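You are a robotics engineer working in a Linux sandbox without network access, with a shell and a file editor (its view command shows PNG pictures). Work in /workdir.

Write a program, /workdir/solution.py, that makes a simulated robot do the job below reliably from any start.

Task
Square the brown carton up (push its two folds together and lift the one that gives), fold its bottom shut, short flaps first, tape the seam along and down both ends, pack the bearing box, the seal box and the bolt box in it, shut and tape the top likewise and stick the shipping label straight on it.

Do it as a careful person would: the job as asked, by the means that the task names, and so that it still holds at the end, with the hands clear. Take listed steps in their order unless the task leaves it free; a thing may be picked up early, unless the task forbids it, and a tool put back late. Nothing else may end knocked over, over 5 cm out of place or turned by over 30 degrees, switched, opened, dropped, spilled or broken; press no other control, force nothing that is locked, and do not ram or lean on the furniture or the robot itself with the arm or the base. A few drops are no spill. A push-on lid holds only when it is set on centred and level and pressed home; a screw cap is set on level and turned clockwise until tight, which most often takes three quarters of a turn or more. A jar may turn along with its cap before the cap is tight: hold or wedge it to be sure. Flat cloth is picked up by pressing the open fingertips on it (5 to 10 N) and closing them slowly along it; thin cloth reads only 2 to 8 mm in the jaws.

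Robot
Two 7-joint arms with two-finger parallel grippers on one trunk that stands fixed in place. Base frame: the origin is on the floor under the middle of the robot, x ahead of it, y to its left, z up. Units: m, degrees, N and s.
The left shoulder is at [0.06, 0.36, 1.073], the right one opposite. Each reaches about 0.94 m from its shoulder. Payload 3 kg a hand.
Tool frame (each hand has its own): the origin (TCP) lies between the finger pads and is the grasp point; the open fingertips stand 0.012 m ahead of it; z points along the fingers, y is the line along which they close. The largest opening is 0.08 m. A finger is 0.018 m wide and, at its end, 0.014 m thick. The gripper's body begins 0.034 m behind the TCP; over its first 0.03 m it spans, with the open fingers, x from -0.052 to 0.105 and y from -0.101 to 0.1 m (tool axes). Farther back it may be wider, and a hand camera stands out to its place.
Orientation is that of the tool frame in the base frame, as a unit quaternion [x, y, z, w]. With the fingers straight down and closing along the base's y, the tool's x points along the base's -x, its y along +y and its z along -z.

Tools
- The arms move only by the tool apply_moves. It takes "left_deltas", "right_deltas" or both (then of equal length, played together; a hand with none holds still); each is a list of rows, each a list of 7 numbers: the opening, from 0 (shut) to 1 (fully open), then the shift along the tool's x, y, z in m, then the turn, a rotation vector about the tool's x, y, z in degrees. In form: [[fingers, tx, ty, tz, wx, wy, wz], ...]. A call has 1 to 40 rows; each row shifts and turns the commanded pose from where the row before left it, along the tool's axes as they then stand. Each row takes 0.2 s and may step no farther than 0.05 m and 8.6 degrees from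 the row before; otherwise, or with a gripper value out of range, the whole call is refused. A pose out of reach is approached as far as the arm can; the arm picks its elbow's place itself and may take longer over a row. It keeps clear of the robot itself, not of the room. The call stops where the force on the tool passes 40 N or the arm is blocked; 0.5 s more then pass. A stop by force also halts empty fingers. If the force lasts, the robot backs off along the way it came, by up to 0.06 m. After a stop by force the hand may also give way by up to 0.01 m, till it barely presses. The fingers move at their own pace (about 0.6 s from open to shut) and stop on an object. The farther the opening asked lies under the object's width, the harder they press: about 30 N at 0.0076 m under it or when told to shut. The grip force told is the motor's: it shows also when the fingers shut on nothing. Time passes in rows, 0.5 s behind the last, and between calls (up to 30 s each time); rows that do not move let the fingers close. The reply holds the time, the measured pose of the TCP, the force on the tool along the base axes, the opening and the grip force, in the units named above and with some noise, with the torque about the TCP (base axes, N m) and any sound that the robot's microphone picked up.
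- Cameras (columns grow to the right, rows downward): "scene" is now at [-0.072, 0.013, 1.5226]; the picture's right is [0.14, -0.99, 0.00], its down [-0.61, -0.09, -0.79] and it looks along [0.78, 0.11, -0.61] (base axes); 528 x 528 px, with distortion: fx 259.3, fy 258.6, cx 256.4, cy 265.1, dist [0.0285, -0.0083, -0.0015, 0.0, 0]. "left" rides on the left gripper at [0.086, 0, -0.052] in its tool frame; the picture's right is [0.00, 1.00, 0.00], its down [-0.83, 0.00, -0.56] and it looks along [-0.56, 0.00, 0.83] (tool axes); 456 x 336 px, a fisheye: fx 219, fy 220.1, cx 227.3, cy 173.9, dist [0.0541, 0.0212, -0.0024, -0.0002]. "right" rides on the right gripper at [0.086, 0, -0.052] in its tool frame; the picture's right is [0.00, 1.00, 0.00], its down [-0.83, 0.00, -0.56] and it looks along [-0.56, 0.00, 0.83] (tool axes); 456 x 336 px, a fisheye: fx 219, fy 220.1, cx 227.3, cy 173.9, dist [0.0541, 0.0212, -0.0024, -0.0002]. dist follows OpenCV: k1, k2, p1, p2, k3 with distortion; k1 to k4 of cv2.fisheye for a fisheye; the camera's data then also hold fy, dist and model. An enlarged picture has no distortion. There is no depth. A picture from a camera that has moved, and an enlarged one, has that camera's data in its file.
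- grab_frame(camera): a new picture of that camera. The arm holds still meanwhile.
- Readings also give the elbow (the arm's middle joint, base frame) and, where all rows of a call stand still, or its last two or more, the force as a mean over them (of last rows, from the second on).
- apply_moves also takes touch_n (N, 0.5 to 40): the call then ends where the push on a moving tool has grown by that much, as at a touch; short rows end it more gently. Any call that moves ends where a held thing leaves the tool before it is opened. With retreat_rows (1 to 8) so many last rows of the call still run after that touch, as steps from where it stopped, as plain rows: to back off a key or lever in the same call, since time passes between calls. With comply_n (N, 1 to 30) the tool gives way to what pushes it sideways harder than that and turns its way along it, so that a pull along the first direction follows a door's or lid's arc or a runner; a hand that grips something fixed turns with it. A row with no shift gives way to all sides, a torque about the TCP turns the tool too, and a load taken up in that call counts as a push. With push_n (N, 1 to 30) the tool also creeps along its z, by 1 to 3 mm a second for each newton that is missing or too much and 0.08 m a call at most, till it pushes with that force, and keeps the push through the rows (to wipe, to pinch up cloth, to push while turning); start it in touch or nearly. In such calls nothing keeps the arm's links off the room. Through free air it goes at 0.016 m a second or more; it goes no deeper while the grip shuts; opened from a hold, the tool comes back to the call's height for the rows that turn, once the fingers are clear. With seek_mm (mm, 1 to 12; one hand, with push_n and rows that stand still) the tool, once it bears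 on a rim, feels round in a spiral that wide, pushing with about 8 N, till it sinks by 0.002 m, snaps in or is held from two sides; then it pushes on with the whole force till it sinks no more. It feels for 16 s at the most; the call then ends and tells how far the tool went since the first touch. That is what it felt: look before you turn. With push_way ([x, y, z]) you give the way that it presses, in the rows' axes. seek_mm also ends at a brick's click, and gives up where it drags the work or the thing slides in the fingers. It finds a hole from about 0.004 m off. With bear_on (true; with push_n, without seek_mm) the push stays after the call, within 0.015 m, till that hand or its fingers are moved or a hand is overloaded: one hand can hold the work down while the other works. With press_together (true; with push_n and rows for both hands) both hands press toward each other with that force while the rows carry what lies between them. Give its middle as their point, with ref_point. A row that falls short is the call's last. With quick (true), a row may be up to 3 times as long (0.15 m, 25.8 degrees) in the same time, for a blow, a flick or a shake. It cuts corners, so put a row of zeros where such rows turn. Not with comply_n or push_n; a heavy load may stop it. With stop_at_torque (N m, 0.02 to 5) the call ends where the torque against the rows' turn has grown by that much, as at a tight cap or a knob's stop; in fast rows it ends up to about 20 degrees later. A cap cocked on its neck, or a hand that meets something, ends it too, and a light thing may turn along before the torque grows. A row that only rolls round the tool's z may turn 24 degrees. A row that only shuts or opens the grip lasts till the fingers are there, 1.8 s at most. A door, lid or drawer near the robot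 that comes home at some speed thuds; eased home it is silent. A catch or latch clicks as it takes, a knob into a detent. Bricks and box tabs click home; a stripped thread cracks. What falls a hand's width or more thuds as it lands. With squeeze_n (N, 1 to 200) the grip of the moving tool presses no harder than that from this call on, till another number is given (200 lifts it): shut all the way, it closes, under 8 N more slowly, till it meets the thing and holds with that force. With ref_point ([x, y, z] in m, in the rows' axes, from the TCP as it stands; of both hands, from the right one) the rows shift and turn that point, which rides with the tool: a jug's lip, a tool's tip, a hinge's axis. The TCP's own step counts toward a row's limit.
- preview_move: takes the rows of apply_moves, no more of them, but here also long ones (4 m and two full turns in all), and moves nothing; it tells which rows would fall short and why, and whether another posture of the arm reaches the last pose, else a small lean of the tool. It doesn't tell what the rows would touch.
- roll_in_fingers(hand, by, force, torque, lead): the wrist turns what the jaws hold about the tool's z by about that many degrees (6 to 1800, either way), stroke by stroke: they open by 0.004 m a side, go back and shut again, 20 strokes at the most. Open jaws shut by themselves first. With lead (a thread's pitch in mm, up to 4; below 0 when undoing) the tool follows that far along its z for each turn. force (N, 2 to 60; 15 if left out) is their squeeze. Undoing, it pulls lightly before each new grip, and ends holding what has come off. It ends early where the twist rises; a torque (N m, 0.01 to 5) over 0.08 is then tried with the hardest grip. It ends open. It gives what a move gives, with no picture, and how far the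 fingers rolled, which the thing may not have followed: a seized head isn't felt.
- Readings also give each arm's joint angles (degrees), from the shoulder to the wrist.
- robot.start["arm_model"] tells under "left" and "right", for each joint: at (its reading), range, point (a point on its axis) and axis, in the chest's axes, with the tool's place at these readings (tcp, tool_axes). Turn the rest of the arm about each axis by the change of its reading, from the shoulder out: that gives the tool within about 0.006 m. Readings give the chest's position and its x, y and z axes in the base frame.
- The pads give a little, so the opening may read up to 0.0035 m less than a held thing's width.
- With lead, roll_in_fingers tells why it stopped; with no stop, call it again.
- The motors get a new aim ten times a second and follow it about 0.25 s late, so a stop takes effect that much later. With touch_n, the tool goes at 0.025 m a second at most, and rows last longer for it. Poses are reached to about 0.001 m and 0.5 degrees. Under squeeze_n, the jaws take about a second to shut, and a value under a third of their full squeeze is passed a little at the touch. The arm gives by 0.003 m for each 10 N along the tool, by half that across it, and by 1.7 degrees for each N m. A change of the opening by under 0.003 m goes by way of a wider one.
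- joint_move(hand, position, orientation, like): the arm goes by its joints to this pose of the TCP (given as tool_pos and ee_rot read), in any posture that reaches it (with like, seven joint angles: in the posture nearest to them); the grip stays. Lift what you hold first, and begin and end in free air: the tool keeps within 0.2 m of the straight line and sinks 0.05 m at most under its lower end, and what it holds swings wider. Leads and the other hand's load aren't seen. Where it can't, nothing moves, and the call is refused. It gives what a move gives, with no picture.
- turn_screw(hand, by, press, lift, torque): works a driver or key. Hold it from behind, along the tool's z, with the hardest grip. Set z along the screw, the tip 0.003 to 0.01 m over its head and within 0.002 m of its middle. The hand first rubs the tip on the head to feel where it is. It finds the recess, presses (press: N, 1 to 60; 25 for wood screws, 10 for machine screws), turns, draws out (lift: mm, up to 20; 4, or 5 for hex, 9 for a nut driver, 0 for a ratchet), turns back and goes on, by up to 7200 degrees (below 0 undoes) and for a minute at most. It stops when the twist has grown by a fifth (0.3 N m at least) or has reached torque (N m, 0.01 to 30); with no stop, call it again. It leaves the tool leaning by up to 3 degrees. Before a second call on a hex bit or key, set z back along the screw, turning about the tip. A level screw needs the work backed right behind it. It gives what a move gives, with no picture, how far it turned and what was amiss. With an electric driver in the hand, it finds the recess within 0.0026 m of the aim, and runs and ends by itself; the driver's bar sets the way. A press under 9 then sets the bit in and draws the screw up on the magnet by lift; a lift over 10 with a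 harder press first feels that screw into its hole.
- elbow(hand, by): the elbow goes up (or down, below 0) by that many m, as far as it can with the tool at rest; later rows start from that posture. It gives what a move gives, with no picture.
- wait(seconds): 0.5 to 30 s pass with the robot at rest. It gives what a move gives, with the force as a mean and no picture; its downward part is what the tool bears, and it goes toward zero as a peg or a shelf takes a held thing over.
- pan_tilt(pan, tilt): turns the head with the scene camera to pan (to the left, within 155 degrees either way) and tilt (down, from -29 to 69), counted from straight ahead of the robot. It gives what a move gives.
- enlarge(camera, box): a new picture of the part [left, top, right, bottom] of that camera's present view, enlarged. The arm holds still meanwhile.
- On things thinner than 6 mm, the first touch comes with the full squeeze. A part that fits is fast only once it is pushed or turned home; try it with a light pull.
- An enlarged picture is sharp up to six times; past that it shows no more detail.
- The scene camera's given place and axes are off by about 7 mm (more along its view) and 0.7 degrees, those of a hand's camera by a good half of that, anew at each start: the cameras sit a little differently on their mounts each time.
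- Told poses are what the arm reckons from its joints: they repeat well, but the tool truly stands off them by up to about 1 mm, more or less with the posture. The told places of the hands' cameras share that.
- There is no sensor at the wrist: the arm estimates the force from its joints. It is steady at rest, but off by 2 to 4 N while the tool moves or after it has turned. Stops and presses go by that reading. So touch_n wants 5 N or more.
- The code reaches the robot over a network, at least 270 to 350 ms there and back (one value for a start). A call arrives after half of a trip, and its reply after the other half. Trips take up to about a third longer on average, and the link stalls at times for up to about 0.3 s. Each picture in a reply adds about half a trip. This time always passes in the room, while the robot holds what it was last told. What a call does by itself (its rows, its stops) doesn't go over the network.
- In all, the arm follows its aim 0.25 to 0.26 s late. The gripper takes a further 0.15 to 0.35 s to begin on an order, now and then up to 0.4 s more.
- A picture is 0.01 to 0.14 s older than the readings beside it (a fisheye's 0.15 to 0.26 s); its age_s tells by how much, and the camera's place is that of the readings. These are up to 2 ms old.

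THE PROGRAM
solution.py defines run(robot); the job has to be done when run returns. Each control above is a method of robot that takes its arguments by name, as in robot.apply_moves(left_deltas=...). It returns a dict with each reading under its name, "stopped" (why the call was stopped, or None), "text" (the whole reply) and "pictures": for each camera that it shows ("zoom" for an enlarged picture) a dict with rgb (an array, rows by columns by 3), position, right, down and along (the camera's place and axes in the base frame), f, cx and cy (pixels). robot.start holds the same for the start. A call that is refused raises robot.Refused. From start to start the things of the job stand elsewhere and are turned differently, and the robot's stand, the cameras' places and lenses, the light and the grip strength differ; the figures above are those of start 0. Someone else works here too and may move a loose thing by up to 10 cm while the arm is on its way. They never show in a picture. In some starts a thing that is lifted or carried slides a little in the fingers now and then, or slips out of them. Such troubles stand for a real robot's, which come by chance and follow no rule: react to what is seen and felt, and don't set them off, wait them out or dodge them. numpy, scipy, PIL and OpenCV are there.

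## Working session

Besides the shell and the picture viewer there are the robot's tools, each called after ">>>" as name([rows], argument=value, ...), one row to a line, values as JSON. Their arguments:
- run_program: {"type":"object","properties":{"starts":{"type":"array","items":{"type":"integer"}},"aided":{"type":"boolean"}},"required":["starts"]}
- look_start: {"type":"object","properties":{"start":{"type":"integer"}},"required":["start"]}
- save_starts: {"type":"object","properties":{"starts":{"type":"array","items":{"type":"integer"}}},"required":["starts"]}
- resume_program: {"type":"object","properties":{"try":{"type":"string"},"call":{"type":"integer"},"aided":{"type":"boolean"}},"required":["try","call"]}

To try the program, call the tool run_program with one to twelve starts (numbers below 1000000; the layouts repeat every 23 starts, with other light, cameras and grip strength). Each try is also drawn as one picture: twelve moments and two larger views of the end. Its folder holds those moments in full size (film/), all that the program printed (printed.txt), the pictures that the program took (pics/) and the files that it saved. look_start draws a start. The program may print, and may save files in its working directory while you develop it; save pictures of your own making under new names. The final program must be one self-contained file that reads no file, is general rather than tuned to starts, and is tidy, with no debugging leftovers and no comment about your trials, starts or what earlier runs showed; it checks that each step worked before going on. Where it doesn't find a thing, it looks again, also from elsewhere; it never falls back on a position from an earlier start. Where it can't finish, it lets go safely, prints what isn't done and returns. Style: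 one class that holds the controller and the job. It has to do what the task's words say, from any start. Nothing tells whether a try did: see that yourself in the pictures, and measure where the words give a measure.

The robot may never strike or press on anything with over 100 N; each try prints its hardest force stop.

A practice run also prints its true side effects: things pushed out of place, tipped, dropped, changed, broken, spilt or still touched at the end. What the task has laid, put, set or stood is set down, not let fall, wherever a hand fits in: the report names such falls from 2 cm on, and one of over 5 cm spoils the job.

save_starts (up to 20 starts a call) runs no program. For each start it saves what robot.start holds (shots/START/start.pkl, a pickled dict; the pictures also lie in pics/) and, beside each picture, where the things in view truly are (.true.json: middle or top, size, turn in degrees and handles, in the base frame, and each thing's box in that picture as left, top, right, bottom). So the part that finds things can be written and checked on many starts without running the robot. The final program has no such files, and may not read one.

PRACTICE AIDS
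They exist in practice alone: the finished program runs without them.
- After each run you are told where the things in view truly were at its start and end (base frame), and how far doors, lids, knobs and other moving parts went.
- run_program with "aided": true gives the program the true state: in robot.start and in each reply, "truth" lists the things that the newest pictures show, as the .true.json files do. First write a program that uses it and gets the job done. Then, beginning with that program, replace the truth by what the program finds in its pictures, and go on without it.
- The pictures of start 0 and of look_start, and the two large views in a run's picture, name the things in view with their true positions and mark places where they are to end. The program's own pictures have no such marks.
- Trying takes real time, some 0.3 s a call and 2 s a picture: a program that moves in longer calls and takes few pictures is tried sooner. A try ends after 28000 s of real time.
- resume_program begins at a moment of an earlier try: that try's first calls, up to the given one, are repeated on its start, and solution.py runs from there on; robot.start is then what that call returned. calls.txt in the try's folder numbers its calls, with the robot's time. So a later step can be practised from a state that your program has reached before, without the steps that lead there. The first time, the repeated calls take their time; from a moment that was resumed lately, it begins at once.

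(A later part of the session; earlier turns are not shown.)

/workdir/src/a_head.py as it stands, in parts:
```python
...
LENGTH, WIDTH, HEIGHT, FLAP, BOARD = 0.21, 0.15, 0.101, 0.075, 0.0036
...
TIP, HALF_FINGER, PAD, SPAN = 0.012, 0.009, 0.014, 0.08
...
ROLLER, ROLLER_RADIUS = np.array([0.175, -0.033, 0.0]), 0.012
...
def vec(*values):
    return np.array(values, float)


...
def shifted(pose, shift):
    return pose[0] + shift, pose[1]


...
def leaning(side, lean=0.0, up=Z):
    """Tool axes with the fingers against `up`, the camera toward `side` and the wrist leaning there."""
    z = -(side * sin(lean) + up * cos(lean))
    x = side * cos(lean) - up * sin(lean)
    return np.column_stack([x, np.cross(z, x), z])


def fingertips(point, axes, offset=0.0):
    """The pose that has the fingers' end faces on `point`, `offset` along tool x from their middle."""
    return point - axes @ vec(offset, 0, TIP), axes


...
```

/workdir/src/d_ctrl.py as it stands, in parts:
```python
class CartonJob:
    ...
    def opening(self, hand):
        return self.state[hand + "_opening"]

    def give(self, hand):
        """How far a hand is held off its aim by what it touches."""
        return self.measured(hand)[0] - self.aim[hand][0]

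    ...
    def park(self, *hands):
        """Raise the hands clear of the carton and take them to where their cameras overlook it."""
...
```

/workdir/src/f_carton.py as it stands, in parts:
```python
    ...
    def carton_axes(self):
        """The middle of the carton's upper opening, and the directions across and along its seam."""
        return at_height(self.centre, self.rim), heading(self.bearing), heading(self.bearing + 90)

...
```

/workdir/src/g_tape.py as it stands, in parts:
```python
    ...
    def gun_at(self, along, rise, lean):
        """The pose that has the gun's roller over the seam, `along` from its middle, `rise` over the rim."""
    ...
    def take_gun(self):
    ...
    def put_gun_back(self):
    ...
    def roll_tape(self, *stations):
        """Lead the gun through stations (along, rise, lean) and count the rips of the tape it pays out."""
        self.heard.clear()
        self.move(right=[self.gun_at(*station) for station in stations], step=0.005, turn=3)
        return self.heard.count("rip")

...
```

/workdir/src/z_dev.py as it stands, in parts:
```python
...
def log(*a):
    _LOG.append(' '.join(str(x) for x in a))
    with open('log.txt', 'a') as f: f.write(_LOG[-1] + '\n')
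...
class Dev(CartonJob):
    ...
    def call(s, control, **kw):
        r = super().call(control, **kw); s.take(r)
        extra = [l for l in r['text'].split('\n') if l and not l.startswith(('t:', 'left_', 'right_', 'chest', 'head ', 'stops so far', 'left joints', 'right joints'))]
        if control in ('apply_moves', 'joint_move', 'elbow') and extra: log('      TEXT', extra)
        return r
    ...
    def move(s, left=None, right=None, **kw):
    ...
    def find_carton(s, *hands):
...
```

```bash
cd /workdir; cat src/g_tape.py src/h_pack.py src/j_job.py src/z_dev.py
```

```text
    # ------------------------------------------------------------------------ tape

    def gun_at(self, along, rise, lean):
        """The pose that has the gun's roller over the seam, `along` from its middle, `rise` over the rim."""
        top, across, seam = self.carton_axes()
        nose = rotation(across, lean) @ -Z
        gun_axes = np.column_stack([nose, np.cross(nose, across), -across])
        hold_point, hold_axes = self.gun_hold
        axes = gun_axes @ hold_axes.T
        return top + seam * along + Z * rise - gun_axes @ ROLLER - axes @ hold_point, axes

    def gun_way_up(self):
        """From just above the table to upright beside the carton, rolled first so that it cannot droop."""
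        return [(WORK_SPOT + vec(x, y, z), self.gun_at(0, 0, lean)[1])
                for x, y, z, lean in ((0.04, -0.26, 1.03, -90), (0.06, -0.22, 1.08, -45), (0.08, -0.18, 1.08, 0))]

    def take_gun(self):
        point, bearing = self.find_gun()
        grasp = (point, leaning(heading(bearing + 180)))
        self.gun_rest = self.gun_rest or grasp
        self.gun_hold = (np.zeros(3), leaning(-X).T)
        way = [shifted(grasp, Z * 0.22), grasp, shifted(grasp, Z * 0.1), *self.gun_way_up(),
               self.gun_at(-0.135, -0.045, 40), self.gun_at(-0.105, 0.012, 30), self.gun_at(0, 0.012, 0),
               self.gun_at(0.1, 0.012, -30), self.gun_at(0.12, -0.012, -60), self.gun_at(0.115, -0.055, -60)]
        self.swing_to("right", way[0], self.plan("right", way)[0])
        self.move(right=shifted(grasp, Z * 0.06), jaws=0.8)
        self.move(right=grasp, step=0.015)
        if not 0.018 < self.grip("right", 0.0) < 0.028:
            raise RuntimeError("the tape gun's handle is not in the hand")
        self.move(right=[shifted(grasp, Z * lift) for lift in (0.005, 0.02, 0.1)], step=0.01)
        self.move(right=self.gun_way_up(), step=0.02, turn=6)
        self.find_gun_in_hand()

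    def put_gun_back(self):
        hold_point, hold_axes = self.gun_hold
        axes = self.gun_rest[1] @ leaning(-X).T @ hold_axes.T
        rest = (self.gun_rest[0] - axes @ hold_point, axes)
        self.move(right=[*self.gun_way_up()[1::-1], shifted(rest, Z * 0.1), shifted(rest, Z * 0.02)], step=0.02, turn=6)
        self.move(right=shifted(rest, Z * 0.002), step=0.005)
        self.grip("right", 0.7)
        self.move(right=shifted(rest, Z * 0.2))
        self.gun_hold = None

    def roll_tape(self, *stations):
        """Lead the gun through stations (along, rise, lean) and count the rips of the tape it pays out."""
        self.heard.clear()
        self.move(right=[self.gun_at(*station) for station in stations], step=0.005, turn=3)
        return self.heard.count("rip")

    def tape_seam(self):
        """Hold the long flaps shut and lay one strip up one end, along the seam and down the other."""
        both = self.aim["left"]
        self.find_carton("right")
        self.take_gun()
        top, across, along = self.carton_axes()
        wall = LENGTH / 2 + BOARD + ROLLER_RADIUS
        self.move(right=[self.gun_at(-wall - 0.025, 0.03, 25), self.gun_at(-wall - 0.015, -0.045, 40)])
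        self.roll_tape((-wall + 0.005, -0.045, 40), (-wall + 0.005, 0, 40))
        self.roll_tape((-0.113, 0.009, 35), (-0.105, 0.012, 30), (-0.06, 0.012, 10), (0, 0.012, 0))
        far = fingertips(top + across * 0.062 + Z * (BOARD - 0.009), leaning(across, 35), HALF_FINGER)
        self.move(left=[shifted(both, Z * 0.025 + along * 0.02), shifted(both, Z * 0.05 + along * 0.03 + across * 0.12),
                        shifted(far, across * 0.13 + Z * 0.1), shifted(far, across * 0.02 + Z * 0.03)])
        self.move(left=far, step=0.008, jaws=1.0)
        self.roll_tape((0.05, 0.012, -15), (0.1, 0.012, -30))
        self.roll_tape((0.111, 0.011, -40), (wall + 0.004, 0.008, -50), (wall + 0.004, -0.012, -60),
                       (wall - 0.008, -0.012, -60), (wall - 0.008, -0.052, -60))
        self.roll_tape((wall - 0.006, -0.055, -56), (wall - 0.004, -0.055, -40), (wall + 0.04, -0.04, -40))
        self.move(right=[self.gun_at(wall + 0.05, 0.03, -40), self.gun_at(0.08, 0.1, -40)])
        self.move(left=shifted(far, across * 0.04 + Z * 0.06))
        self.put_gun_back()
        self.folds = vec(90, 90, 90, 90)

    # ------------------------------------------------------------------------ packing

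    def carton_solids(self):
        """The four walls of the open carton and the flaps on them."""
        top, across, along = self.carton_axes()
        solids = []
        for side, fold, reach, half in zip((-across, across, -along, along), self.folds,
                                           (WIDTH / 2, WIDTH / 2, LENGTH / 2, LENGTH / 2),
                                           (LENGTH / 2, LENGTH / 2, WIDTH / 2, WIDTH / 2)):
            for angle, start, length in ((0, -HEIGHT, HEIGHT), (fold, 0, FLAP)):
                edge, normal = flap_axes(side, angle)
                solids.append((top + side * reach + edge * (start + length / 2) + normal * BOARD / 2,
                               np.column_stack([edge, normal, np.cross(edge, normal)]),
                               vec(length / 2, BOARD / 2, half)))
        return solids

    def obstacles(self, but=None):
        """The feeder with its label, the loose boxes and the carton, as solids."""
        centre, bearing = self.label
        return [block(centre + heading(bearing) * FEEDER_OFFSET, bearing, FEEDER_SIZE),
                (centre, rotation(Z, bearing), vec(LABEL_LENGTH / 2, LABEL_WIDTH / 2, 0.001)), *self.carton_solids(),
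                *[block(*place, BOXES[name]) for name, place in self.boxes.items() if name != but]]

    def packing_options(self, name):
        """Pairs of a grasp and a placing pose, tilted so that the hand fits between the spread flaps."""
        centre, bearing = self.boxes[name]
        length, width, height = BOXES[name]
        top, across, _ = self.carton_axes()
        grip_height = min(height + 0.001, 0.028)
        pile = at_height(top + across * PILE_OFFSET, TABLE + BOARD + sum(BOXES[other][2] for other in self.packed))
        flaps = self.carton_solids()[:4]
        obstacles, options = self.obstacles(but=name), []
        for tilt, offset in itertools.product((26, 16, 8), (0.12, 0, -0.12, -0.24)):
            place = (pile + across * offset * length + Z * grip_height, leaning(across, -tilt))
            inside = min(clearance(hand_blocks(shifted(place, Z * lift), width), flaps) for lift in (0, 0.02, 0.05))
            for turn in range(0, 360, 90 if length == width else 180) if inside > -0.003 else ():
                azimuth = (bearing + turn + 60) % 360 - 60
                grasp = (at_height(centre + heading(azimuth) * offset * length, TABLE + grip_height),
                         leaning(heading(azimuth), -tilt))
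                room = min(clearance(hand_blocks(shifted(grasp, Z * lift), width + 0.02), obstacles)
                           for lift in (0, 0.04, 0.08))
                if room > 0.004 and self.stretch("left", grasp) < FULL_STRETCH:
                    merit = min(room, inside, 0.012) - abs(offset) * 0.02 - abs(azimuth - 90) * 2e-5
                    options.append((merit, self.carrying_way(grasp, place, azimuth, tilt)))
        return [way for _, way in sorted(options, key=lambda option: -option[0])]

    def carrying_way(self, grasp, place, azimuth, tilt):
        """From a grasp over the flaps to the placing pose, turning the way that the wrist can."""
        start, goal = (at_height(pose[0], self.rim + 0.135) for pose in (grasp, place))
        over = [(start + (goal - start) * k, leaning(heading(azimuth + (self.bearing - azimuth) * k), -tilt))
                for k in np.linspace(0, 1, 5)]
        return [grasp, *over, place]

    def drag_options(self, name):
        """Straight drags of a box under the fingertips, those that end nearest the picking spot first."""
        def pressing(point):
            away = unit(at_height(point - self.models["left"]["point"][0], 0))
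            for lean in range(0, 42, 2):
                pose = fingertips(at_height(point, TABLE + BOXES[name][2]), leaning(away, -lean), -HALF_FINGER)
                if self.stretch("left", shifted(pose, -Z * 0.003)) < FULL_STRETCH:
                    return pose
            return None

        centre, bearing = self.boxes[name]
        obstacles = self.obstacles(but=name)
        goals = [centre + heading(angle) * distance
                 for angle in range(0, 360, 12) for distance in (0.03, 0.055, 0.08, 0.11)]
        for goal in sorted(goals, key=lambda goal: np.linalg.norm(at_height(goal, 0) - PICKING_SPOT)):
            points = np.linspace(centre, goal, 6)
            if clearance([block(point, bearing, BOXES[name]) for point in points[1:]], obstacles) < 0.008:
                continue
            for offset in (0, 0.18, -0.18):
                way = [pressing(point + heading(bearing) * BOXES[name][0] * offset) for point in points]
                if all(way) and all(clearance(hand_blocks(pose, 0.02), obstacles) > 0.002 for pose in way):
                    yield way
                    break

    def drag_box(self, name):
        """Draw a box that cannot be gripped where it stands toward the picking spot."""
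        for way in itertools.islice(self.drag_options(name), 6):
            hover = shifted(way[0], Z * 0.16)
            posture, margin = self.plan("left", [hover, *way, shifted(way[-1], Z * 0.16)])
            if margin > 0:
                self.swing_to("left", hover, posture)
                self.move(left=shifted(way[0], Z * 0.012), jaws=0.25)
                self.move(left=[shifted(pose, -Z * 0.002) for pose in way], step=0.005)
                self.move(left=shifted(way[-1], Z * 0.01), step=0.004)
                self.move(left=shifted(way[-1], Z * 0.16))
                self.boxes[name] = (way[-1][0], self.boxes[name][1])
                return
        raise RuntimeError(f"there is no way to reach the {name}")

    def pack_box(self, name):
        """Put a box on the pile in the middle of the carton."""
        width = BOXES[name][1]
        self.find_carton()
        self.stand_aside("right")
        for _ in range(6):
            self.find_box(name)
            for grasp, *carry, place in self.packing_options(name)[:8]:
                posture, margin = self.plan("left", [carry[0], grasp, *carry, place])
                if margin > 0:
                    break
            else:
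                self.drag_box(name)
                continue
            self.swing_to("left", carry[0], posture)
            self.move(left=shifted(grasp, Z * 0.04), jaws=min(1.0, (width + 0.02) / SPAN))
            self.move(left=grasp, step=0.01)
            if abs(self.grip("left", 0.0) - width) > 0.005:
                raise RuntimeError(f"the {name} is not in the hand")
            self.move(left=shifted(grasp, Z * 0.02), step=0.01)
            self.move(left=carry)
            self.move(left=shifted(place, Z * 0.012), step=0.015)
            self.move(left=place, step=0.003)
            self.grip("left", (width + 0.012) / SPAN)
            self.move(left=carry[-1], step=0.02)
            self.packed.append(name)
            del self.boxes[name]
            return
        raise RuntimeError(f"the {name} cannot be gripped")

    # ------------------------------------------------------------------------ the job

    def steps(self):
        return [
            ("bringing the carton to the work spot", self.slide_flat_carton),
            ("opening the carton", self.open_carton),
            ("squaring its corners", self.true_corners),
            ("standing it bottom up", self.stand_bottom_up),
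            ("folding the short bottom flaps", self.fold_short_flaps),
            ("folding the long bottom flaps", self.fold_long_flaps),
            ("taping the bottom", self.tape_seam),
            ("turning the carton upright", self.turn_upright),
            ("spreading the top flaps", self.spread_long_flaps),
            *[(f"packing the {name}", lambda name=name: self.pack_box(name)) for name in BOXES],
            ("raising the top flaps", self.raise_long_flaps),
            ("folding the short top flaps", self.fold_short_flaps),
            ("folding the long top flaps", self.fold_long_flaps),
            ("taping the top", self.tape_seam),
        ]


# ============================================================================ development only
import pickle, base64, time, os
np.set_printoptions(precision=4, suppress=True, linewidth=170)
_LOG = []
def log(*a):
    _LOG.append(' '.join(str(x) for x in a))
    with open('log.txt', 'a') as f: f.write(_LOG[-1] + '\n')
SKIP = ('robot', 'state', 'models', 'dry', 'before', 'truth', 'fresh')
class Dev(CartonJob):
    def __init__(s, robot):
        super().__init__(robot); s.dry = hasattr(type(robot), 'report'); s.truth = {}; s.fresh = {}; s.npic = 0; s.take(robot.start)
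    def take(s, r):
        tr = r.get('truth')
        if tr:
            for t in (tr['things'] if isinstance(tr, dict) else tr): s.truth[t['name']] = t; s.fresh[t['name']] = t
    def call(s, control, **kw):
        r = super().call(control, **kw); s.take(r)
        extra = [l for l in r['text'].split('\n') if l and not l.startswith(('t:', 'left_', 'right_', 'chest', 'head ', 'stops so far', 'left joints', 'right joints'))]
        if control in ('apply_moves', 'joint_move', 'elbow') and extra: log('      TEXT', extra)
        return r
    def where(s):
        import sys
        f = sys._getframe(2)
        while f.f_code.co_name in ('move', 'where2', 'move_both', 'begin', 'swing_to', 'grip', 'roll_tape'): f = f.f_back
        return f'{f.f_code.co_name[:14]}:{f.f_lineno}'
    def where2(s): return s.where()
    def line(s, hands):
        tag = s.where()
        if s.dry:
            t = s.robot.st; hh = clearance(*[hand_blocks(s.aim[h], s.jaws[h] * SPAN) for h in HANDS]); bad = min(t['lm'], t['rm']) < 20 or t['gap'] < .015 or min(t['lq4'], t['rq4']) < 48 or t['err'] > .001 or t['ely'] > .45
            o = s.robot.report(f'{tag:20s}'); return log(o, f'hh {hh*1000:.0f}') if bad else None
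        L = s.state
        log(f'  {tag:20s} t{L["t"]:.0f}', *[f"| {h[0]} {np.round(np.array(L[h+'_tool_pos'])*1000).astype(int)} e{np.round(s.give(h)*1000,1)} F{np.round(L[h+'_force']).astype(int)} o{L[h+'_opening']*1000:.0f}" for h in hands], s.flaps() if VERBOSE else '')
    def flaps(s):
        g = lambda n: s.truth.get('brown carton ' + n, {}).get('now')
        k = 'bottom' if s.rim > 0.9 else 'top'
        return f"w{g('left wall')} {[g(f'{w} {k} flap') for w in ('front', 'back', 'left', 'right')]}".replace(' ', '')
    def move(s, left=None, right=None, **kw):
        s.before = dict(s.aim)
        if left and right or (left or right) and not s.parked:
            ways = {h: [s.aim[h]] + (w if isinstance(w, list) else [w]) if w else None for h, w in zip(HANDS, (left, right))}
            n = max(len(w) for w in ways.values() if w); ways = {h: w or [s.aim[h]] * n for h, w in ways.items()}
            hh = min(clearance(hand_blocks(a, s.jaws['left'] * SPAN), hand_blocks(b, s.jaws['right'] * SPAN)) for i in range(n - 1) for a, b in zip(*[interpolate(ways[h][i], ways[h][i + 1], 4) for h in HANDS])) if s.dry else 1
            if hh < 0.025: log(f'      HANDS {s.where2()} {hh*1000:.0f}')
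        try: super().move(left, right, **kw)
        finally: s.line([h for h, w in zip(HANDS, (left, right)) if w])
    def grip(s, hand, jaws, **kw):
        o = super().grip(hand, jaws, **kw); s.line([hand]); return o
    def swing_to(s, hand, pose, posture):
        if posture is None: posture = s.state[hand + '_joint angles']
        super().swing_to(hand, pose, posture)
        if s.dry: s.robot.reset()
        elif s.where()[:4] != 'park': log(f'  {s.where():20s} jm {hand}', np.round(s.state[hand + '_joint angles']).astype(int))
    def plan(s, hand, way):
        t = time.time(); q, m = super().plan(hand, way); len(way) > 1 and log('    plan', hand, None if q is None else np.round(q).astype(int), f'margin {m:.0f} cpu {time.time()-t:.1f}'); return q, m
    def shoot(s, tag, *cams):
        if s.dry: return
        s.fresh = {}; pics = {}
        for c in cams: pics[c] = s.call('grab_frame', camera=c)['pictures'][c]
        if SAVE:
            pickle.dump(dict(pics=pics, truth=dict(s.fresh), state={k: v for k, v in s.state.items() if k not in ('pictures', 'truth')}, job={k: getattr(s, k) for k in ('centre', 'bearing', 'rim', 'shear', 'folds', 'jaws')}), open(f'see_{s.npic:03d}_{tag}.pkl', 'wb')); s.npic += 1
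    def hinges(s, *walls):
        return [(w, e, vec(*t['pivot']), vec(*t['axis'])) for w in walls for e in ('top', 'bottom') for t in [s.fresh.get(f'brown carton {w} {e} flap')] if t]
    def true_lying(s, shear):
        H = s.hinges('front', 'back'); out = []
        s.bearing = float(np.mean([wrap(math.degrees(math.atan2(a[1], a[0])) - 90, 180) for _, _, _, a in H]))
        for w, e, p, a in H: out.append(p + heading(s.bearing) * (0.051 if e == 'bottom' else -0.051) + (heading(s.bearing + 90) * WIDTH * cos(shear) if w == 'back' else 0))
        return at_height(np.mean(out, axis=0), 0)
    def find_flat_carton(s):
        s.park(); s.shoot('flat', *HANDS)
        if s.dry: return
        s.centre = s.true_lying(0) - heading(s.bearing + 90) * 0.075; log('    flat', s.centre, s.bearing)
    def find_lying_carton(s):
        s.park(); s.shoot('lying', *HANDS)
        if s.dry: return
        s.shear = s.fresh['brown carton left wall']['now'] if 'brown carton left wall' in s.fresh else 180 - s.fresh['brown carton back wall']['now']
        s.centre = s.true_lying(s.shear); log('    lying', s.centre, s.bearing, s.shear, [(w, e, p) for w, e, p, a in s.hinges('front', 'back')])
    def find_carton(s, *hands):
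        s.park(*hands); s.shoot('stand', *(hands or HANDS))
        if s.dry: return
        H = s.hinges('front', 'back') or s.hinges('left', 'right')
        s.bearing = float(np.mean([wrap(math.degrees(math.atan2(a[1], a[0])) - (90 if w in ('front', 'back') else 0) - 45, 180) + 45 for w, _, _, a in H]))
        out = []; flip = False
        for w, e, p, a in H:
            d = heading(s.bearing) * WIDTH / 2 if w in ('front', 'back') else heading(s.bearing + 90) * LENGTH / 2
            g = np.sign(d @ (s.centre - p)); out.append(p + d * g)
            if w in ('front', 'back'): flip = (g > 0) != (w == 'front')
        s.centre = at_height(np.mean(out, axis=0), 0)
        k = 'bottom' if s.rim > 0.9 else 'top'; f = [s.truth.get(f'brown carton {w} {k} flap', {}).get('now', 0) for w in ('front', 'back', 'left', 'right')]
        if flip: f[:2] = f[1], f[0]
        s.folds = vec(*f); log('    stand', s.centre, s.bearing, 'z', vec(*[p[2] for _, _, p, _ in H]), 'shear', s.truth['brown carton left wall']['now'], 'folds', s.folds)
    def look_at(s, hand, point, side, tag, height=0.3):
        pose = (at_height(point + side * 0.02, TABLE + height), leaning(side, -12))
        q, m = s.plan(hand, [pose]); s.swing_to(hand, pose, q); s.shoot(tag, hand)
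    def find_gun(s):
        s.look_at('right', vec(0.72, -0.36, 0), -X, 'gun')
        if s.dry: return vec(0.724, -0.379, 0.769), 10
        g = s.truth['blue tape gun']; log('    gun', g['handles'], g['yaw'], g['tilt']); return vec(*g['handles'][0]) + heading(g['yaw']) * 0.06, g['yaw']
    def find_gun_in_hand(s):
        s.shoot('held', 'right')
        if not s.dry:
            g = s.truth['blue tape gun']; p, R = s.measured('right'); log('    gun in hand: handle', R.T @ (g['handles'][0] - p), 'centre', R.T @ (g['centre'] - p))
    def find_box(s, name):
        s.look_at('left', vec(0.72, 0.27, 0), -X, 'boxes', 0.33)
        if s.dry:
            s.label = (vec(.815, .335, .815), 0)
            for n, p in zip(BOXES, ((.65, .34), (.66, .24), (.91, .175))):
                if n not in s.packed: s.boxes.setdefault(n, (vec(*p, 0), 87))
            return
        T = s.truth; s.label = (vec(*T['shipping label']['centre']), T['shipping label']['yaw'] + 90)
        s.boxes = {n: (at_height(T[n]['centre'], 0), T[n]['yaw']) for n in BOXES if n not in s.packed}
        log('    boxes', {n[:4]: (T[n]['centre'], T[n]['yaw'], T[n]['tilt']) for n in BOXES}, 'feeder', T['label feeder']['centre'])
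def run(robot):
    job = Dev(robot)
    if STATE: job.__dict__.update({k: v for k, v in pickle.loads(base64.b64decode(STATE)).items() if k not in SKIP})
    for i, (name, step) in enumerate(job.steps()):
        if i < FIRST or i > LAST: continue
        log(f'== {i} {name} t={job.state["t"]}')
        pickle.dump({k: v for k, v in job.__dict__.items() if k not in SKIP}, open(f'state_{i}_{job.state["t"]}.pkl', 'wb'))
        try: (EXPERIMENT.get(i) or (lambda j: step()))(job)
        except RuntimeError as e: log('FAILED', e, {h: np.round(job.state[h + '_joint angles']).astype(int) for h in HANDS}); job.shoot('fail', 'scene', *HANDS); return
    log(f'== {i + 1 if LAST >= i else LAST + 1} end t={job.state["t"]}')
    pickle.dump({k: v for k, v in job.__dict__.items() if k not in SKIP}, open(f'state_{min(i, LAST) + 1}_{job.state["t"]}.pkl', 'wb'))
EXPERIMENT = {}
```

```bash
cd /workdir; cat build.py; cat dry.sh lg.sh last.sh; cat exp/x4.py; ls runs | tail -15; ls dev; cat dev/lib.py | head -120
```

```text
#!/usr/bin/env python3
"""build.py [--from TRY STEP] [--to STEP] [--exp file] [--dev file] [--final] [--nosave] [--quiet]: puts src/ together as solution.py"""
import sys, glob, base64, re, py_compile
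a=sys.argv[1:]; opt=lambda k,n=1:a[a.index(k)+1:a.index(k)+1+n] if k in a else None
src=''.join(open(f).read() for f in sorted(glob.glob('/workdir/src/[a-j]_*.py')))
if '--final' in a: src+=open('/workdir/src/k_run.py').read()
else:
    state,first='',0
    if opt('--from',2):
        t,first=opt('--from',2); d=glob.glob(f'/workdir/runs/{int(t):03d}_*')[0]; f=glob.glob(f'{d}/state_{first}_*.pkl')[0]
        state=base64.b64encode(open(f,'rb').read()).decode(); tt=float(f.split('_')[-1][:-4])
        calls=[l.split() for l in open(d+'/calls.txt') if re.match(r'\s*\d+ ',l)]
        n=min(calls,key=lambda c:abs(float(c[1])-tt)); print('resume',d.split('/')[-1],'call',n)
    if opt('--first'): first=opt('--first')[0]
    src+=open('/workdir/src/'+(opt('--dev') or ['z_dev.py'])[0]).read()
    src+=f"STATE={state!r}\nFIRST,LAST={first},{(opt('--to') or [99])[0]}\nSAVE={'--nosave' not in a}\nVERBOSE={'--quiet' not in a}\n"
    if opt('--exp'): src+=open(opt('--exp')[0]).read()
open('/workdir/solution.py','w').write(src); py_compile.compile('/workdir/solution.py',doraise=True)
#!/bin/bash
cd /tmp; rm -f log.txt; python3 - "$@" <<'P'
import sys,runpy; sys.path.insert(0,'/workdir/dev'); import dry, numpy as np
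G=runpy.run_path('/workdir/solution.py'); Dev=G['Dev']; G=Dev.move.__globals__; r=dry.Dry()
Dev.give=lambda s,h:np.array([0,.01 if h=='left' else -.01,0])
op=Dev.pack_box
def pack(s,n): r.held=G['BOXES'][n][1]; op(s,n); r.held=.022
Dev.pack_box=pack
try: G['run'](r)
finally: print(open('log.txt').read())
P
#!/bin/bash
cd $(/workdir/last.sh $2); cat log.txt | cut -c1-${1:-220}; tail -5 printed.txt | grep -i -B3 -A3 error
#!/bin/bash
ls -d /workdir/runs/*/ | sort -V | tail -${1:-1} | head -1
def x4(s):
    both = s.aim["left"]
    s.find_carton("right"); s.take_gun()
    top, across, along = s.carton_axes(); wall = LENGTH / 2 + BOARD + ROLLER_RADIUS
    s.move(left=shifted(both,-Z*0.002))
    def R(*k):
        n=s.roll_tape(k); g=s.give('right'); log('ST',np.round(vec(*k[:2])*1000,1),k[2],'rips',n,'snap' if 'snap' in s.heard else '','give',np.round(vec(g@along,g[2])*1000,1),'o',s.opening('right'))
    s.move(right=[s.gun_at(-wall - 0.025, 0.03, 25), s.gun_at(-wall - 0.015, -0.07, 40)])
    for d in (-0.002,0.001,0.004,0.006): R(-wall+d,-0.07,40)
    for z in np.arange(-0.064,0.001,0.006): R(-wall+0.006,z,40)
    R(-0.113,0.009,35); R(-0.105,0.012,30)
    for a in np.arange(-0.099,0.001,0.006): R(a,0.012,np.interp(a,[-0.105,-0.06,0],[30,10,0]))
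    far = fingertips(top + across * 0.062 + Z * (BOARD - 0.009), leaning(across, 35), HALF_FINGER)
    s.move(left=[shifted(both, Z * 0.025 + along * 0.02), shifted(both, Z * 0.05 + along * 0.03 + across * 0.12), shifted(far, across * 0.13 + Z * 0.1), shifted(far, across * 0.02 + Z * 0.03)])
    s.move(left=far, step=0.008, jaws=1.0)
    for a in np.arange(0.004,0.107,0.006): R(a,0.012,np.interp(a,[0,0.1],[0,-30]))
    R(0.111,0.011,-40); R(wall+0.004,0.008,-50); R(wall+0.004,-0.004,-60)
    for d in (0.002,0.005,0.008,0.010,0.012): R(wall-d,-0.004,-60)
    for z in np.arange(-0.01,-0.071,-0.006): R(wall-0.012,z,-60)
    for l in (-55,-50,-46,-42,-38): R(wall-0.008,-0.06,l)
    R(wall+0.04,-0.04,-40)
    s.move(right=[s.gun_at(wall + 0.05, 0.03, -40), s.gun_at(0.08, 0.1, -40)])
    s.move(left=shifted(far, across * 0.04 + Z * 0.06)); s.put_gun_back(); s.park()
    s.call('enlarge',camera='scene',box=[250,260,350,360]); s.call('enlarge',camera='left',box=[130,40,330,240]); s.call('enlarge',camera='right',box=[130,40,330,240])
EXPERIMENT={6:x4}
038_start9
039_start9
040_start9
041_start9
042_start9
043_start9
044_start9
045_start9
046_start9
047_start9
048_start9
049_start9
050_start9
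051_start9
052_start9
box.py
dry.py
e1.py
e10.py
e11.py
e12.py
e13.py
e14.py
e15.py
e16.py
e17.py
e18.py
e19.py
e2.py
e20.py
e21.py
e22.py
e23.py
e24.py
e25.py
e26.py
e27.py
e3.py
e4.py
e5.py
e6.py
e7.py
e8.py
e9.py
gun.py
kin.py
layouts.py
legs.py
lib.py
p1.py
p2.py
p3.py
p4.py
p5.py
p6.py
p7.py
p8.py
plan.py
sq.py
sq2.py
viz.py
import numpy as np, cv2, math, json, pickle
from scipy.spatial.transform import Rotation as Rot
np.set_printoptions(precision=4, suppress=True, linewidth=150)
A = lambda *a: np.array(a, float)
def unit(v): v=np.asarray(v,float); return v/np.linalg.norm(v)
def rot(axis,deg): return Rot.from_rotvec(unit(axis)*math.radians(deg)).as_matrix()
X,Y,Z=np.eye(3)
DOWN=np.array([[-1.,0,0],[0,1,0],[0,0,-1]])
def down(yaw=0): return rot(Z,yaw)@DOWN
def frame(z,y):
    z=unit(z); y=unit(np.asarray(y,float)-z*np.dot(y,z)); return np.column_stack([np.cross(y,z),y,z])
CAM_P=A(0.086,0,-0.052); CAM_R=np.column_stack([A(0,1,0),unit(A(-0.827,0,-0.562)),unit(A(-0.562,0,0.827))])
def cam_pose(eye,target,up):
    a=unit(np.asarray(target)-eye); d=unit(-np.asarray(up,float)+a*np.dot(up,a)); r=np.cross(d,a)
    R=np.column_stack([r,d,a])@CAM_R.T
    return np.asarray(eye)-R@CAM_P,R
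class B:
    def __init__(s,robot):
        s.r=robot; s.last=robot.start; s.g={h:min(1,robot.start[h+'_opening']/0.08) for h in('left','right')}
        s.truth={}; s.upd(robot.start); s.cmd={h:s.meas(h) for h in('left','right')}
    def upd(s,r):
        if 'left_tool_pos' in r: s.last=r
        tr=r.get('truth')
        if tr:
            for t in (tr['things'] if isinstance(tr,dict) else tr): s.truth[t['name']]=t
        return r
    def pose(s,h): return s.cmd[h]
    def meas(s,h): return np.array(s.last[h+'_tool_pos']),Rot.from_quat(s.last[h+'_ee_rot']).as_matrix()
    def F(s,h): return np.array(s.last[h+'_force'])
    def path(s,start,goal,n):
        (p0,R0),(p1,R1)=start,goal
        w=Rot.from_matrix(R0.T@R1).as_rotvec()
        return [(p0+(p1-p0)*k/n,R0@Rot.from_rotvec(w*k/n).as_matrix()) for k in range(1,n+1)]
    def nsteps(s,a,b,v,w):
        return max(1,math.ceil(np.linalg.norm(b[0]-a[0])/v-1e-6),math.ceil(math.degrees(Rot.from_matrix(a[1].T@b[1]).magnitude())/w-1e-6))
    def play(s,paths,grips={},**kw):
        n=max(len(p) for p in paths.values()); 
        for h,g in grips.items():
            if g is not None: s.g[h]=g
        rows={}
        for h,P in paths.items():
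            p,R=s.pose(h); rows[h]=[]
            for q,Q in list(P)+[P[-1]]*(n-len(P)):
                rows[h].append([float(s.g[h]),*map(float,R.T@(q-p)),*map(float,Rot.from_matrix(R.T@Q).as_rotvec(degrees=True))]); p,R=q,Q
        for i in range(0,n,40):
            r=s.upd(s.r.apply_moves(**{h+'_deltas':rows[h][i:i+40] for h in rows},**kw))
            for h,P in paths.items(): s.cmd[h]=P[min(len(P),i+40)-1]
            extra=[l for l in r['text'].split('\n') if not l.startswith(('t:','left_','right_','left joints','right joints','chest','head'))]
            extra=[l for l in extra if l and not l.startswith('stops so far')]
            if extra: print('   TEXT',extra); s.arms()
            s.ymax=max(getattr(s,'ymax',0),r['left_elbow'][1])
            if r['stopped']:
                s.cmd={h:s.meas(h) for h in s.cmd}; break
            if 'out of reach' in r['text']: raise RuntimeError('reach '+str(r['left_joint angles'])+str(r['right_joint angles']))
        return r
    def go(s,left=None,right=None,v=0.04,w=8,gl=None,gr=None,**kw):
        way={h:(g if isinstance(g,list) else [g]) for h,g in(('left',left),('right',right)) if g is not None}
        cur={h:s.pose(h) for h in way}; paths={h:[] for h in way}
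        for i in range(max(len(x) for x in way.values())):
            goal={}
            for h in way:
                g=way[h][min(i,len(way[h])-1)]
                goal[h]=(np.asarray(g[0],float),g[1]) if isinstance(g,tuple) else (np.asarray(g,float),cur[h][1])
            n=max(s.nsteps(cur[h],goal[h],v,w) for h in way)
            for h in way: paths[h]+=s.path(cur[h],goal[h],n)
            cur=goal
        return s.play(paths,{'left':gl,'right':gr},**kw)
    def grip(s,h,g,n=1,**kw):
        s.g[h]=g
        return s.upd(s.r.apply_moves(**{h+'_deltas':[[g,0,0,0,0,0,0]]*n},**kw))
    def jm(s,h,p,R,like=None):
        kw={'like':list(map(float,like))} if like is not None else {}
        r=s.upd(s.r.joint_move(hand=h,position=list(map(float,p)),orientation=list(map(float,Rot.from_matrix(R).as_quat())),**kw)); s.cmd[h]=s.meas(h); return r
    def project(s,pic,P):
        d=np.asarray(P,float)-pic['position']; x,y,z=d@pic['right'],d@pic['down'],d@pic['along']
        if pic.get('model')=='fisheye':
            r=np.hypot(x,y); th=np.arctan2(r,z); k=pic['dist']; td=th*(1+k[0]*th**2+k[1]*th**4+k[2]*th**6+k[3]*th**8)
            a,b=x/r*td,y/r*td
        else:
            a,b=x/z,y/z
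            if 'dist' in pic:
                k=pic['dist']; r2=a*a+b*b; f=1+k[0]*r2+k[1]*r2*r2
                a,b=a*f+2*k[2]*a*b+k[3]*(r2+2*a*a),b*f+k[2]*(r2+2*b*b)+2*k[3]*a*b
        return np.stack([pic['cx']+pic['f']*a,pic['cy']+pic.get('fy',pic['f'])*b],-1)
    def frame_(s,cam): return s.upd(s.r.grab_frame(camera=cam))['pictures'][cam]
    def zoom(s,cam,box): return s.upd(s.r.enlarge(camera=cam,box=[int(x) for x in box]))['pictures']['zoom']
    def hzoom(s,cam,P,half=70):
        p,R=s.meas(cam); Rc=R@CAM_R; pic=dict(position=p+R@CAM_P,right=Rc[:,0],down=Rc[:,1],along=Rc[:,2],model='fisheye',dist=[0.05,0.02,0,0],cx=227,cy=172,f=219)
        u,v=s.project(pic,P); u=np.clip(u,half,456-half); v=np.clip(v,half,336-half)
        if not hasattr(type(s.r),'report'): return s.zoom(cam,[u-half,v-half,u+half,v+half])
    def scene_zoom(s,P,half=60):
        if hasattr(type(s.r),'report'): return
        if not hasattr(s,'sc'): s.sc=s.r.start.get('pictures',{}).get('scene') or s.frame_('scene')
        u,v=np.clip(s.project(s.sc,P),half,528-half); return s.zoom('scene',[u-half,v-half,u+half,v+half])
    def show(s,tag='',hs=('left','right')):
        L=s.last
        print(tag,'t',L['t'],*[f"| {h[0]} p{np.array(L[h+'_tool_pos'])} e{np.round((np.array(L[h+'_tool_pos'])-s.cmd[h][0])*1000,1)} F{np.array(L[h+'_force'])} o{L[h+'_opening']}" for h in hs])
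    def arms(s,tag=''): print('   ',tag,*[f"{h[0]} q{np.round(s.last[h+'_joint angles']).astype(int)} el{np.array(s.last[h+'_elbow'])}" for h in('left','right')])
    def carton(s):
        T=s.truth; g=lambda n:T.get('brown carton '+n,{}).get('now')
        print('    walls',g('left wall'),g('right wall'),'bot LRFB',[g(f'{w} bottom flap') for w in('left','right','front','back')],'top',[g(f'{w} top flap') for w in('left','right','front','back')],[T.get('brown carton',{}).get(k) for k in('centre','yaw','tilt')])
_LOG=[]
def log(*a):
    _LOG.append(' '.join(str(x) for x in a)); open('log.txt','w').write('\n'.join(_LOG)+'\n')
print=log
```

```bash
cd /workdir
cat > exp/x5.py <<'E'
def x5(s):
    both = s.aim["left"]
    s.find_carton("right"); s.take_gun()
    top, across, along = s.carton_axes(); wall = LENGTH / 2 + BOARD + ROLLER_RADIUS
    def R(*k):
        n=s.roll_tape(*k); g=s.give('right'); log('ST',np.round(vec(*k[-1][:2])*1000,1),k[-1][2],'rips',n,'snap' if 'snap' in s.heard else '','give',np.round(vec(g@along,g[2])*1000,1),'o',s.opening('right'),'T',np.round(np.array(s.state['right_torque'])@across,2)); return n
    s.move(right=[s.gun_at(-wall - 0.025, 0.03, 25), s.gun_at(-wall - 0.015, -0.04, 40)])
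    for d in np.arange(-0.004,0.012,0.002):
        if R((-wall+d,-0.04,40)): break
    d+=0.002
    R((-wall+d,-0.04,40),(-wall+d,-0.004,40))
    R((-wall+d-0.009,-0.002,40),(-wall+d-0.007,0.014,20),(-0.108,0.022,0),(-0.099,0.022,-10))
    for z in np.arange(0.018,0.006,-0.0015):
        if R((-0.099,z,-10)): break
    z-=0.0015
    R((-0.099,z,-10),(-0.05,z,-10)); R((0,z,0))
    far = fingertips(top + across * 0.062 + Z * (BOARD - 0.009), leaning(across, 35), HALF_FINGER)
    s.move(left=[shifted(both, Z * 0.025 + along * 0.02), shifted(both, Z * 0.05 + along * 0.03 + across * 0.12), shifted(far, across * 0.13 + Z * 0.1), shifted(far, across * 0.02 + Z * 0.03)])
    s.move(left=far, step=0.008, jaws=1.0)
    R((0.02,z,-15),(0.098,z,-30))
    R((0.104,0.021,-35),(wall+0.004,0.016,-50),(wall+0.007,-0.003,-60))
    for d in np.arange(-0.002,0.014,0.002):
        if R((wall-d,-0.003,-60)): break
    d+=0.002
    R((wall-d,-0.003,-60),(wall-d,-0.044,-60))
    for l in (-55,-50,-46,-42,-38): R((wall-d,-0.046,l))
    R((wall+0.04,-0.04,-40))
    s.move(right=[s.gun_at(wall + 0.05, 0.03, -40), s.gun_at(0.08, 0.1, -40)])
    s.move(left=shifted(far, across * 0.04 + Z * 0.06)); s.put_gun_back(); s.park()
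    s.call('enlarge',camera='scene',box=[250,260,350,360]); s.call('enlarge',camera='left',box=[130,40,330,240]); s.call('enlarge',camera='right',box=[130,40,330,240])
EXPERIMENT={6:x5}
E
./build.py --from 51 6 --to 6 --exp exp/x5.py --nosave --quiet
```

```text
resume 051_start9 call ['89', '225.3', 's', 'apply_moves']
```

>>> resume_program(try="051_start9", call=89, aided=true)

```text
start 9: the program ran to its end; ended at 354 s after 57 calls; force stops 0; side effects: none; picture: runs/053_start9/film.png
truly, at the start (base frame, m): bearing box middle [0.65, 0.34, 0.752], turned -93.0 degrees; brown carton inside top [0.685, 0.06, 0.818], turned -90.0 degrees; seal box middle [0.66, 0.24, 0.75], turned -86.0 degrees; bolt box middle [0.91, 0.175, 0.757], turned -93.0 degrees; shipping label middle [0.815, 0.335, 0.815], turned -90.0 degrees; brown carton back bottom flap middle [0.641, -0.09, 0.751], turned to 0.0 degrees (shut 90.0, open 0.0); brown carton right bottom flap middle [0.645, -0.12, 0.744], turned to -0.0 degrees (shut 90.0, open 0.0); brown carton front bottom flap middle [0.641, 0.06, 0.742], turned to 0.0 degrees (shut 90.0, open 0.0); brown carton left bottom flap middle [0.645, 0.09, 0.748], turned to 0.0 degrees (shut 90.0, open 0.0); brown carton back wall middle [0.73, -0.09, 0.751], turned to 178.0 degrees (shut 90.0, open 0.0); brown carton left wall middle [0.73, 0.09, 0.748], turned to 2.0 degrees (shut 90.0, open 0.0); brown carton back top flap middle [0.819, -0.09, 0.751], turned to 0.0 degrees (shut 90.0, open 0.0); brown carton front top flap middle [0.819, 0.06, 0.742], turned to 0.0 degrees (shut 90.0, open 0.0); brown carton left top flap middle [0.815, 0.09, 0.748], turned to 0.0 degrees (shut 90.0, open 0.0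); blue tape gun middle [0.754, -0.356, 0.769], turned 10.0 degrees
truly, at the end (base frame, m): brown carton middle [0.628, -0.135, 0.866], turned -24.0 degrees; bearing box middle [0.65, 0.34, 0.752], turned -93.0 degrees; brown carton inside top [0.659, -0.065, 0.911], turned -24.0 degrees; seal box middle [0.66, 0.24, 0.75], turned -86.0 degrees; bolt box middle [0.91, 0.175, 0.757], turned -93.0 degrees; shipping label middle [0.815, 0.335, 0.815], turned -90.0 degrees; brown carton front bottom flap middle [0.644, -0.1, 0.917], turned to 90.2 degrees (shut 90.0, open 0.0); brown carton left bottom flap middle [0.599, -0.039, 0.913], turned to 89.9 degrees (shut 90.0, open 0.0); brown carton back bottom flap middle [0.681, -0.033, 0.917], turned to 90.2 degrees (shut 90.0, open 0.0); brown carton left wall middle [0.565, -0.022, 0.866], turned to 87.4 degrees (shut 90.0, open 0.0); brown carton right bottom flap middle [0.726, -0.093, 0.913], turned to 89.9 degrees (shut 90.0, open 0.0); brown carton back wall middle [0.697, 0.002, 0.866], turned to 92.6 degrees (shut 90.0, open 0.0); brown carton right wall middle [0.76, -0.111, 0.866], turned to 87.4 degrees (shut 90.0, open 0.0); brown carton front top flap middle [0.628, -0.134, 0.778], turned to 1.1 degrees (shut 90.0, open 0.0); brown carton left top flap middle [0.565, -0.022, 0.782], turned to 0.0 degrees (shut 90.0, open 0.0); brown carton right top flap middle [0.76, -0.111, 0.782], turned to 0.0 degrees (shut 90.0, open 0.0)
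truly, parts that move: brown carton back bottom flap turns from 90 (shut) to 0 (open) degrees: 0 at the start, 0 to 90.3 on the way, 90.2 at the end; brown carton right bottom flap turns from 90 (shut) to 0 (open) degrees: -0 at the start, -0 to 89.9 on the way, 89.9 at the end; brown carton front bottom flap turns from 90 (shut) to 0 (open) degrees: 0 at the start, 0 to 90.3 on the way, 90.2 at the end; brown carton left bottom flap turns from 90 (shut) to 0 (open) degrees: 0 at the start, 0 to 90 on the way, 89.9 at the end; brown carton back wall turns from 90 (shut) to 0 (open) degrees: 178 at the start, 92.5 to 178 on the way, 92.6 at the end; brown carton left wall turns from 90 (shut) to 0 (open) degrees: 2 at the start, 2 to 87.5 on the way, 87.4 at the end; brown carton back top flap turns from 90 (shut) to 0 (open) degrees: 0 at the start, -0.8 to 0 on the way, -0.8 at the end; brown carton front top flap turns from 90 (shut) to 0 (open) degrees: 0 at the start, 0 to 5.2 on the way, 1.1 at the end
```

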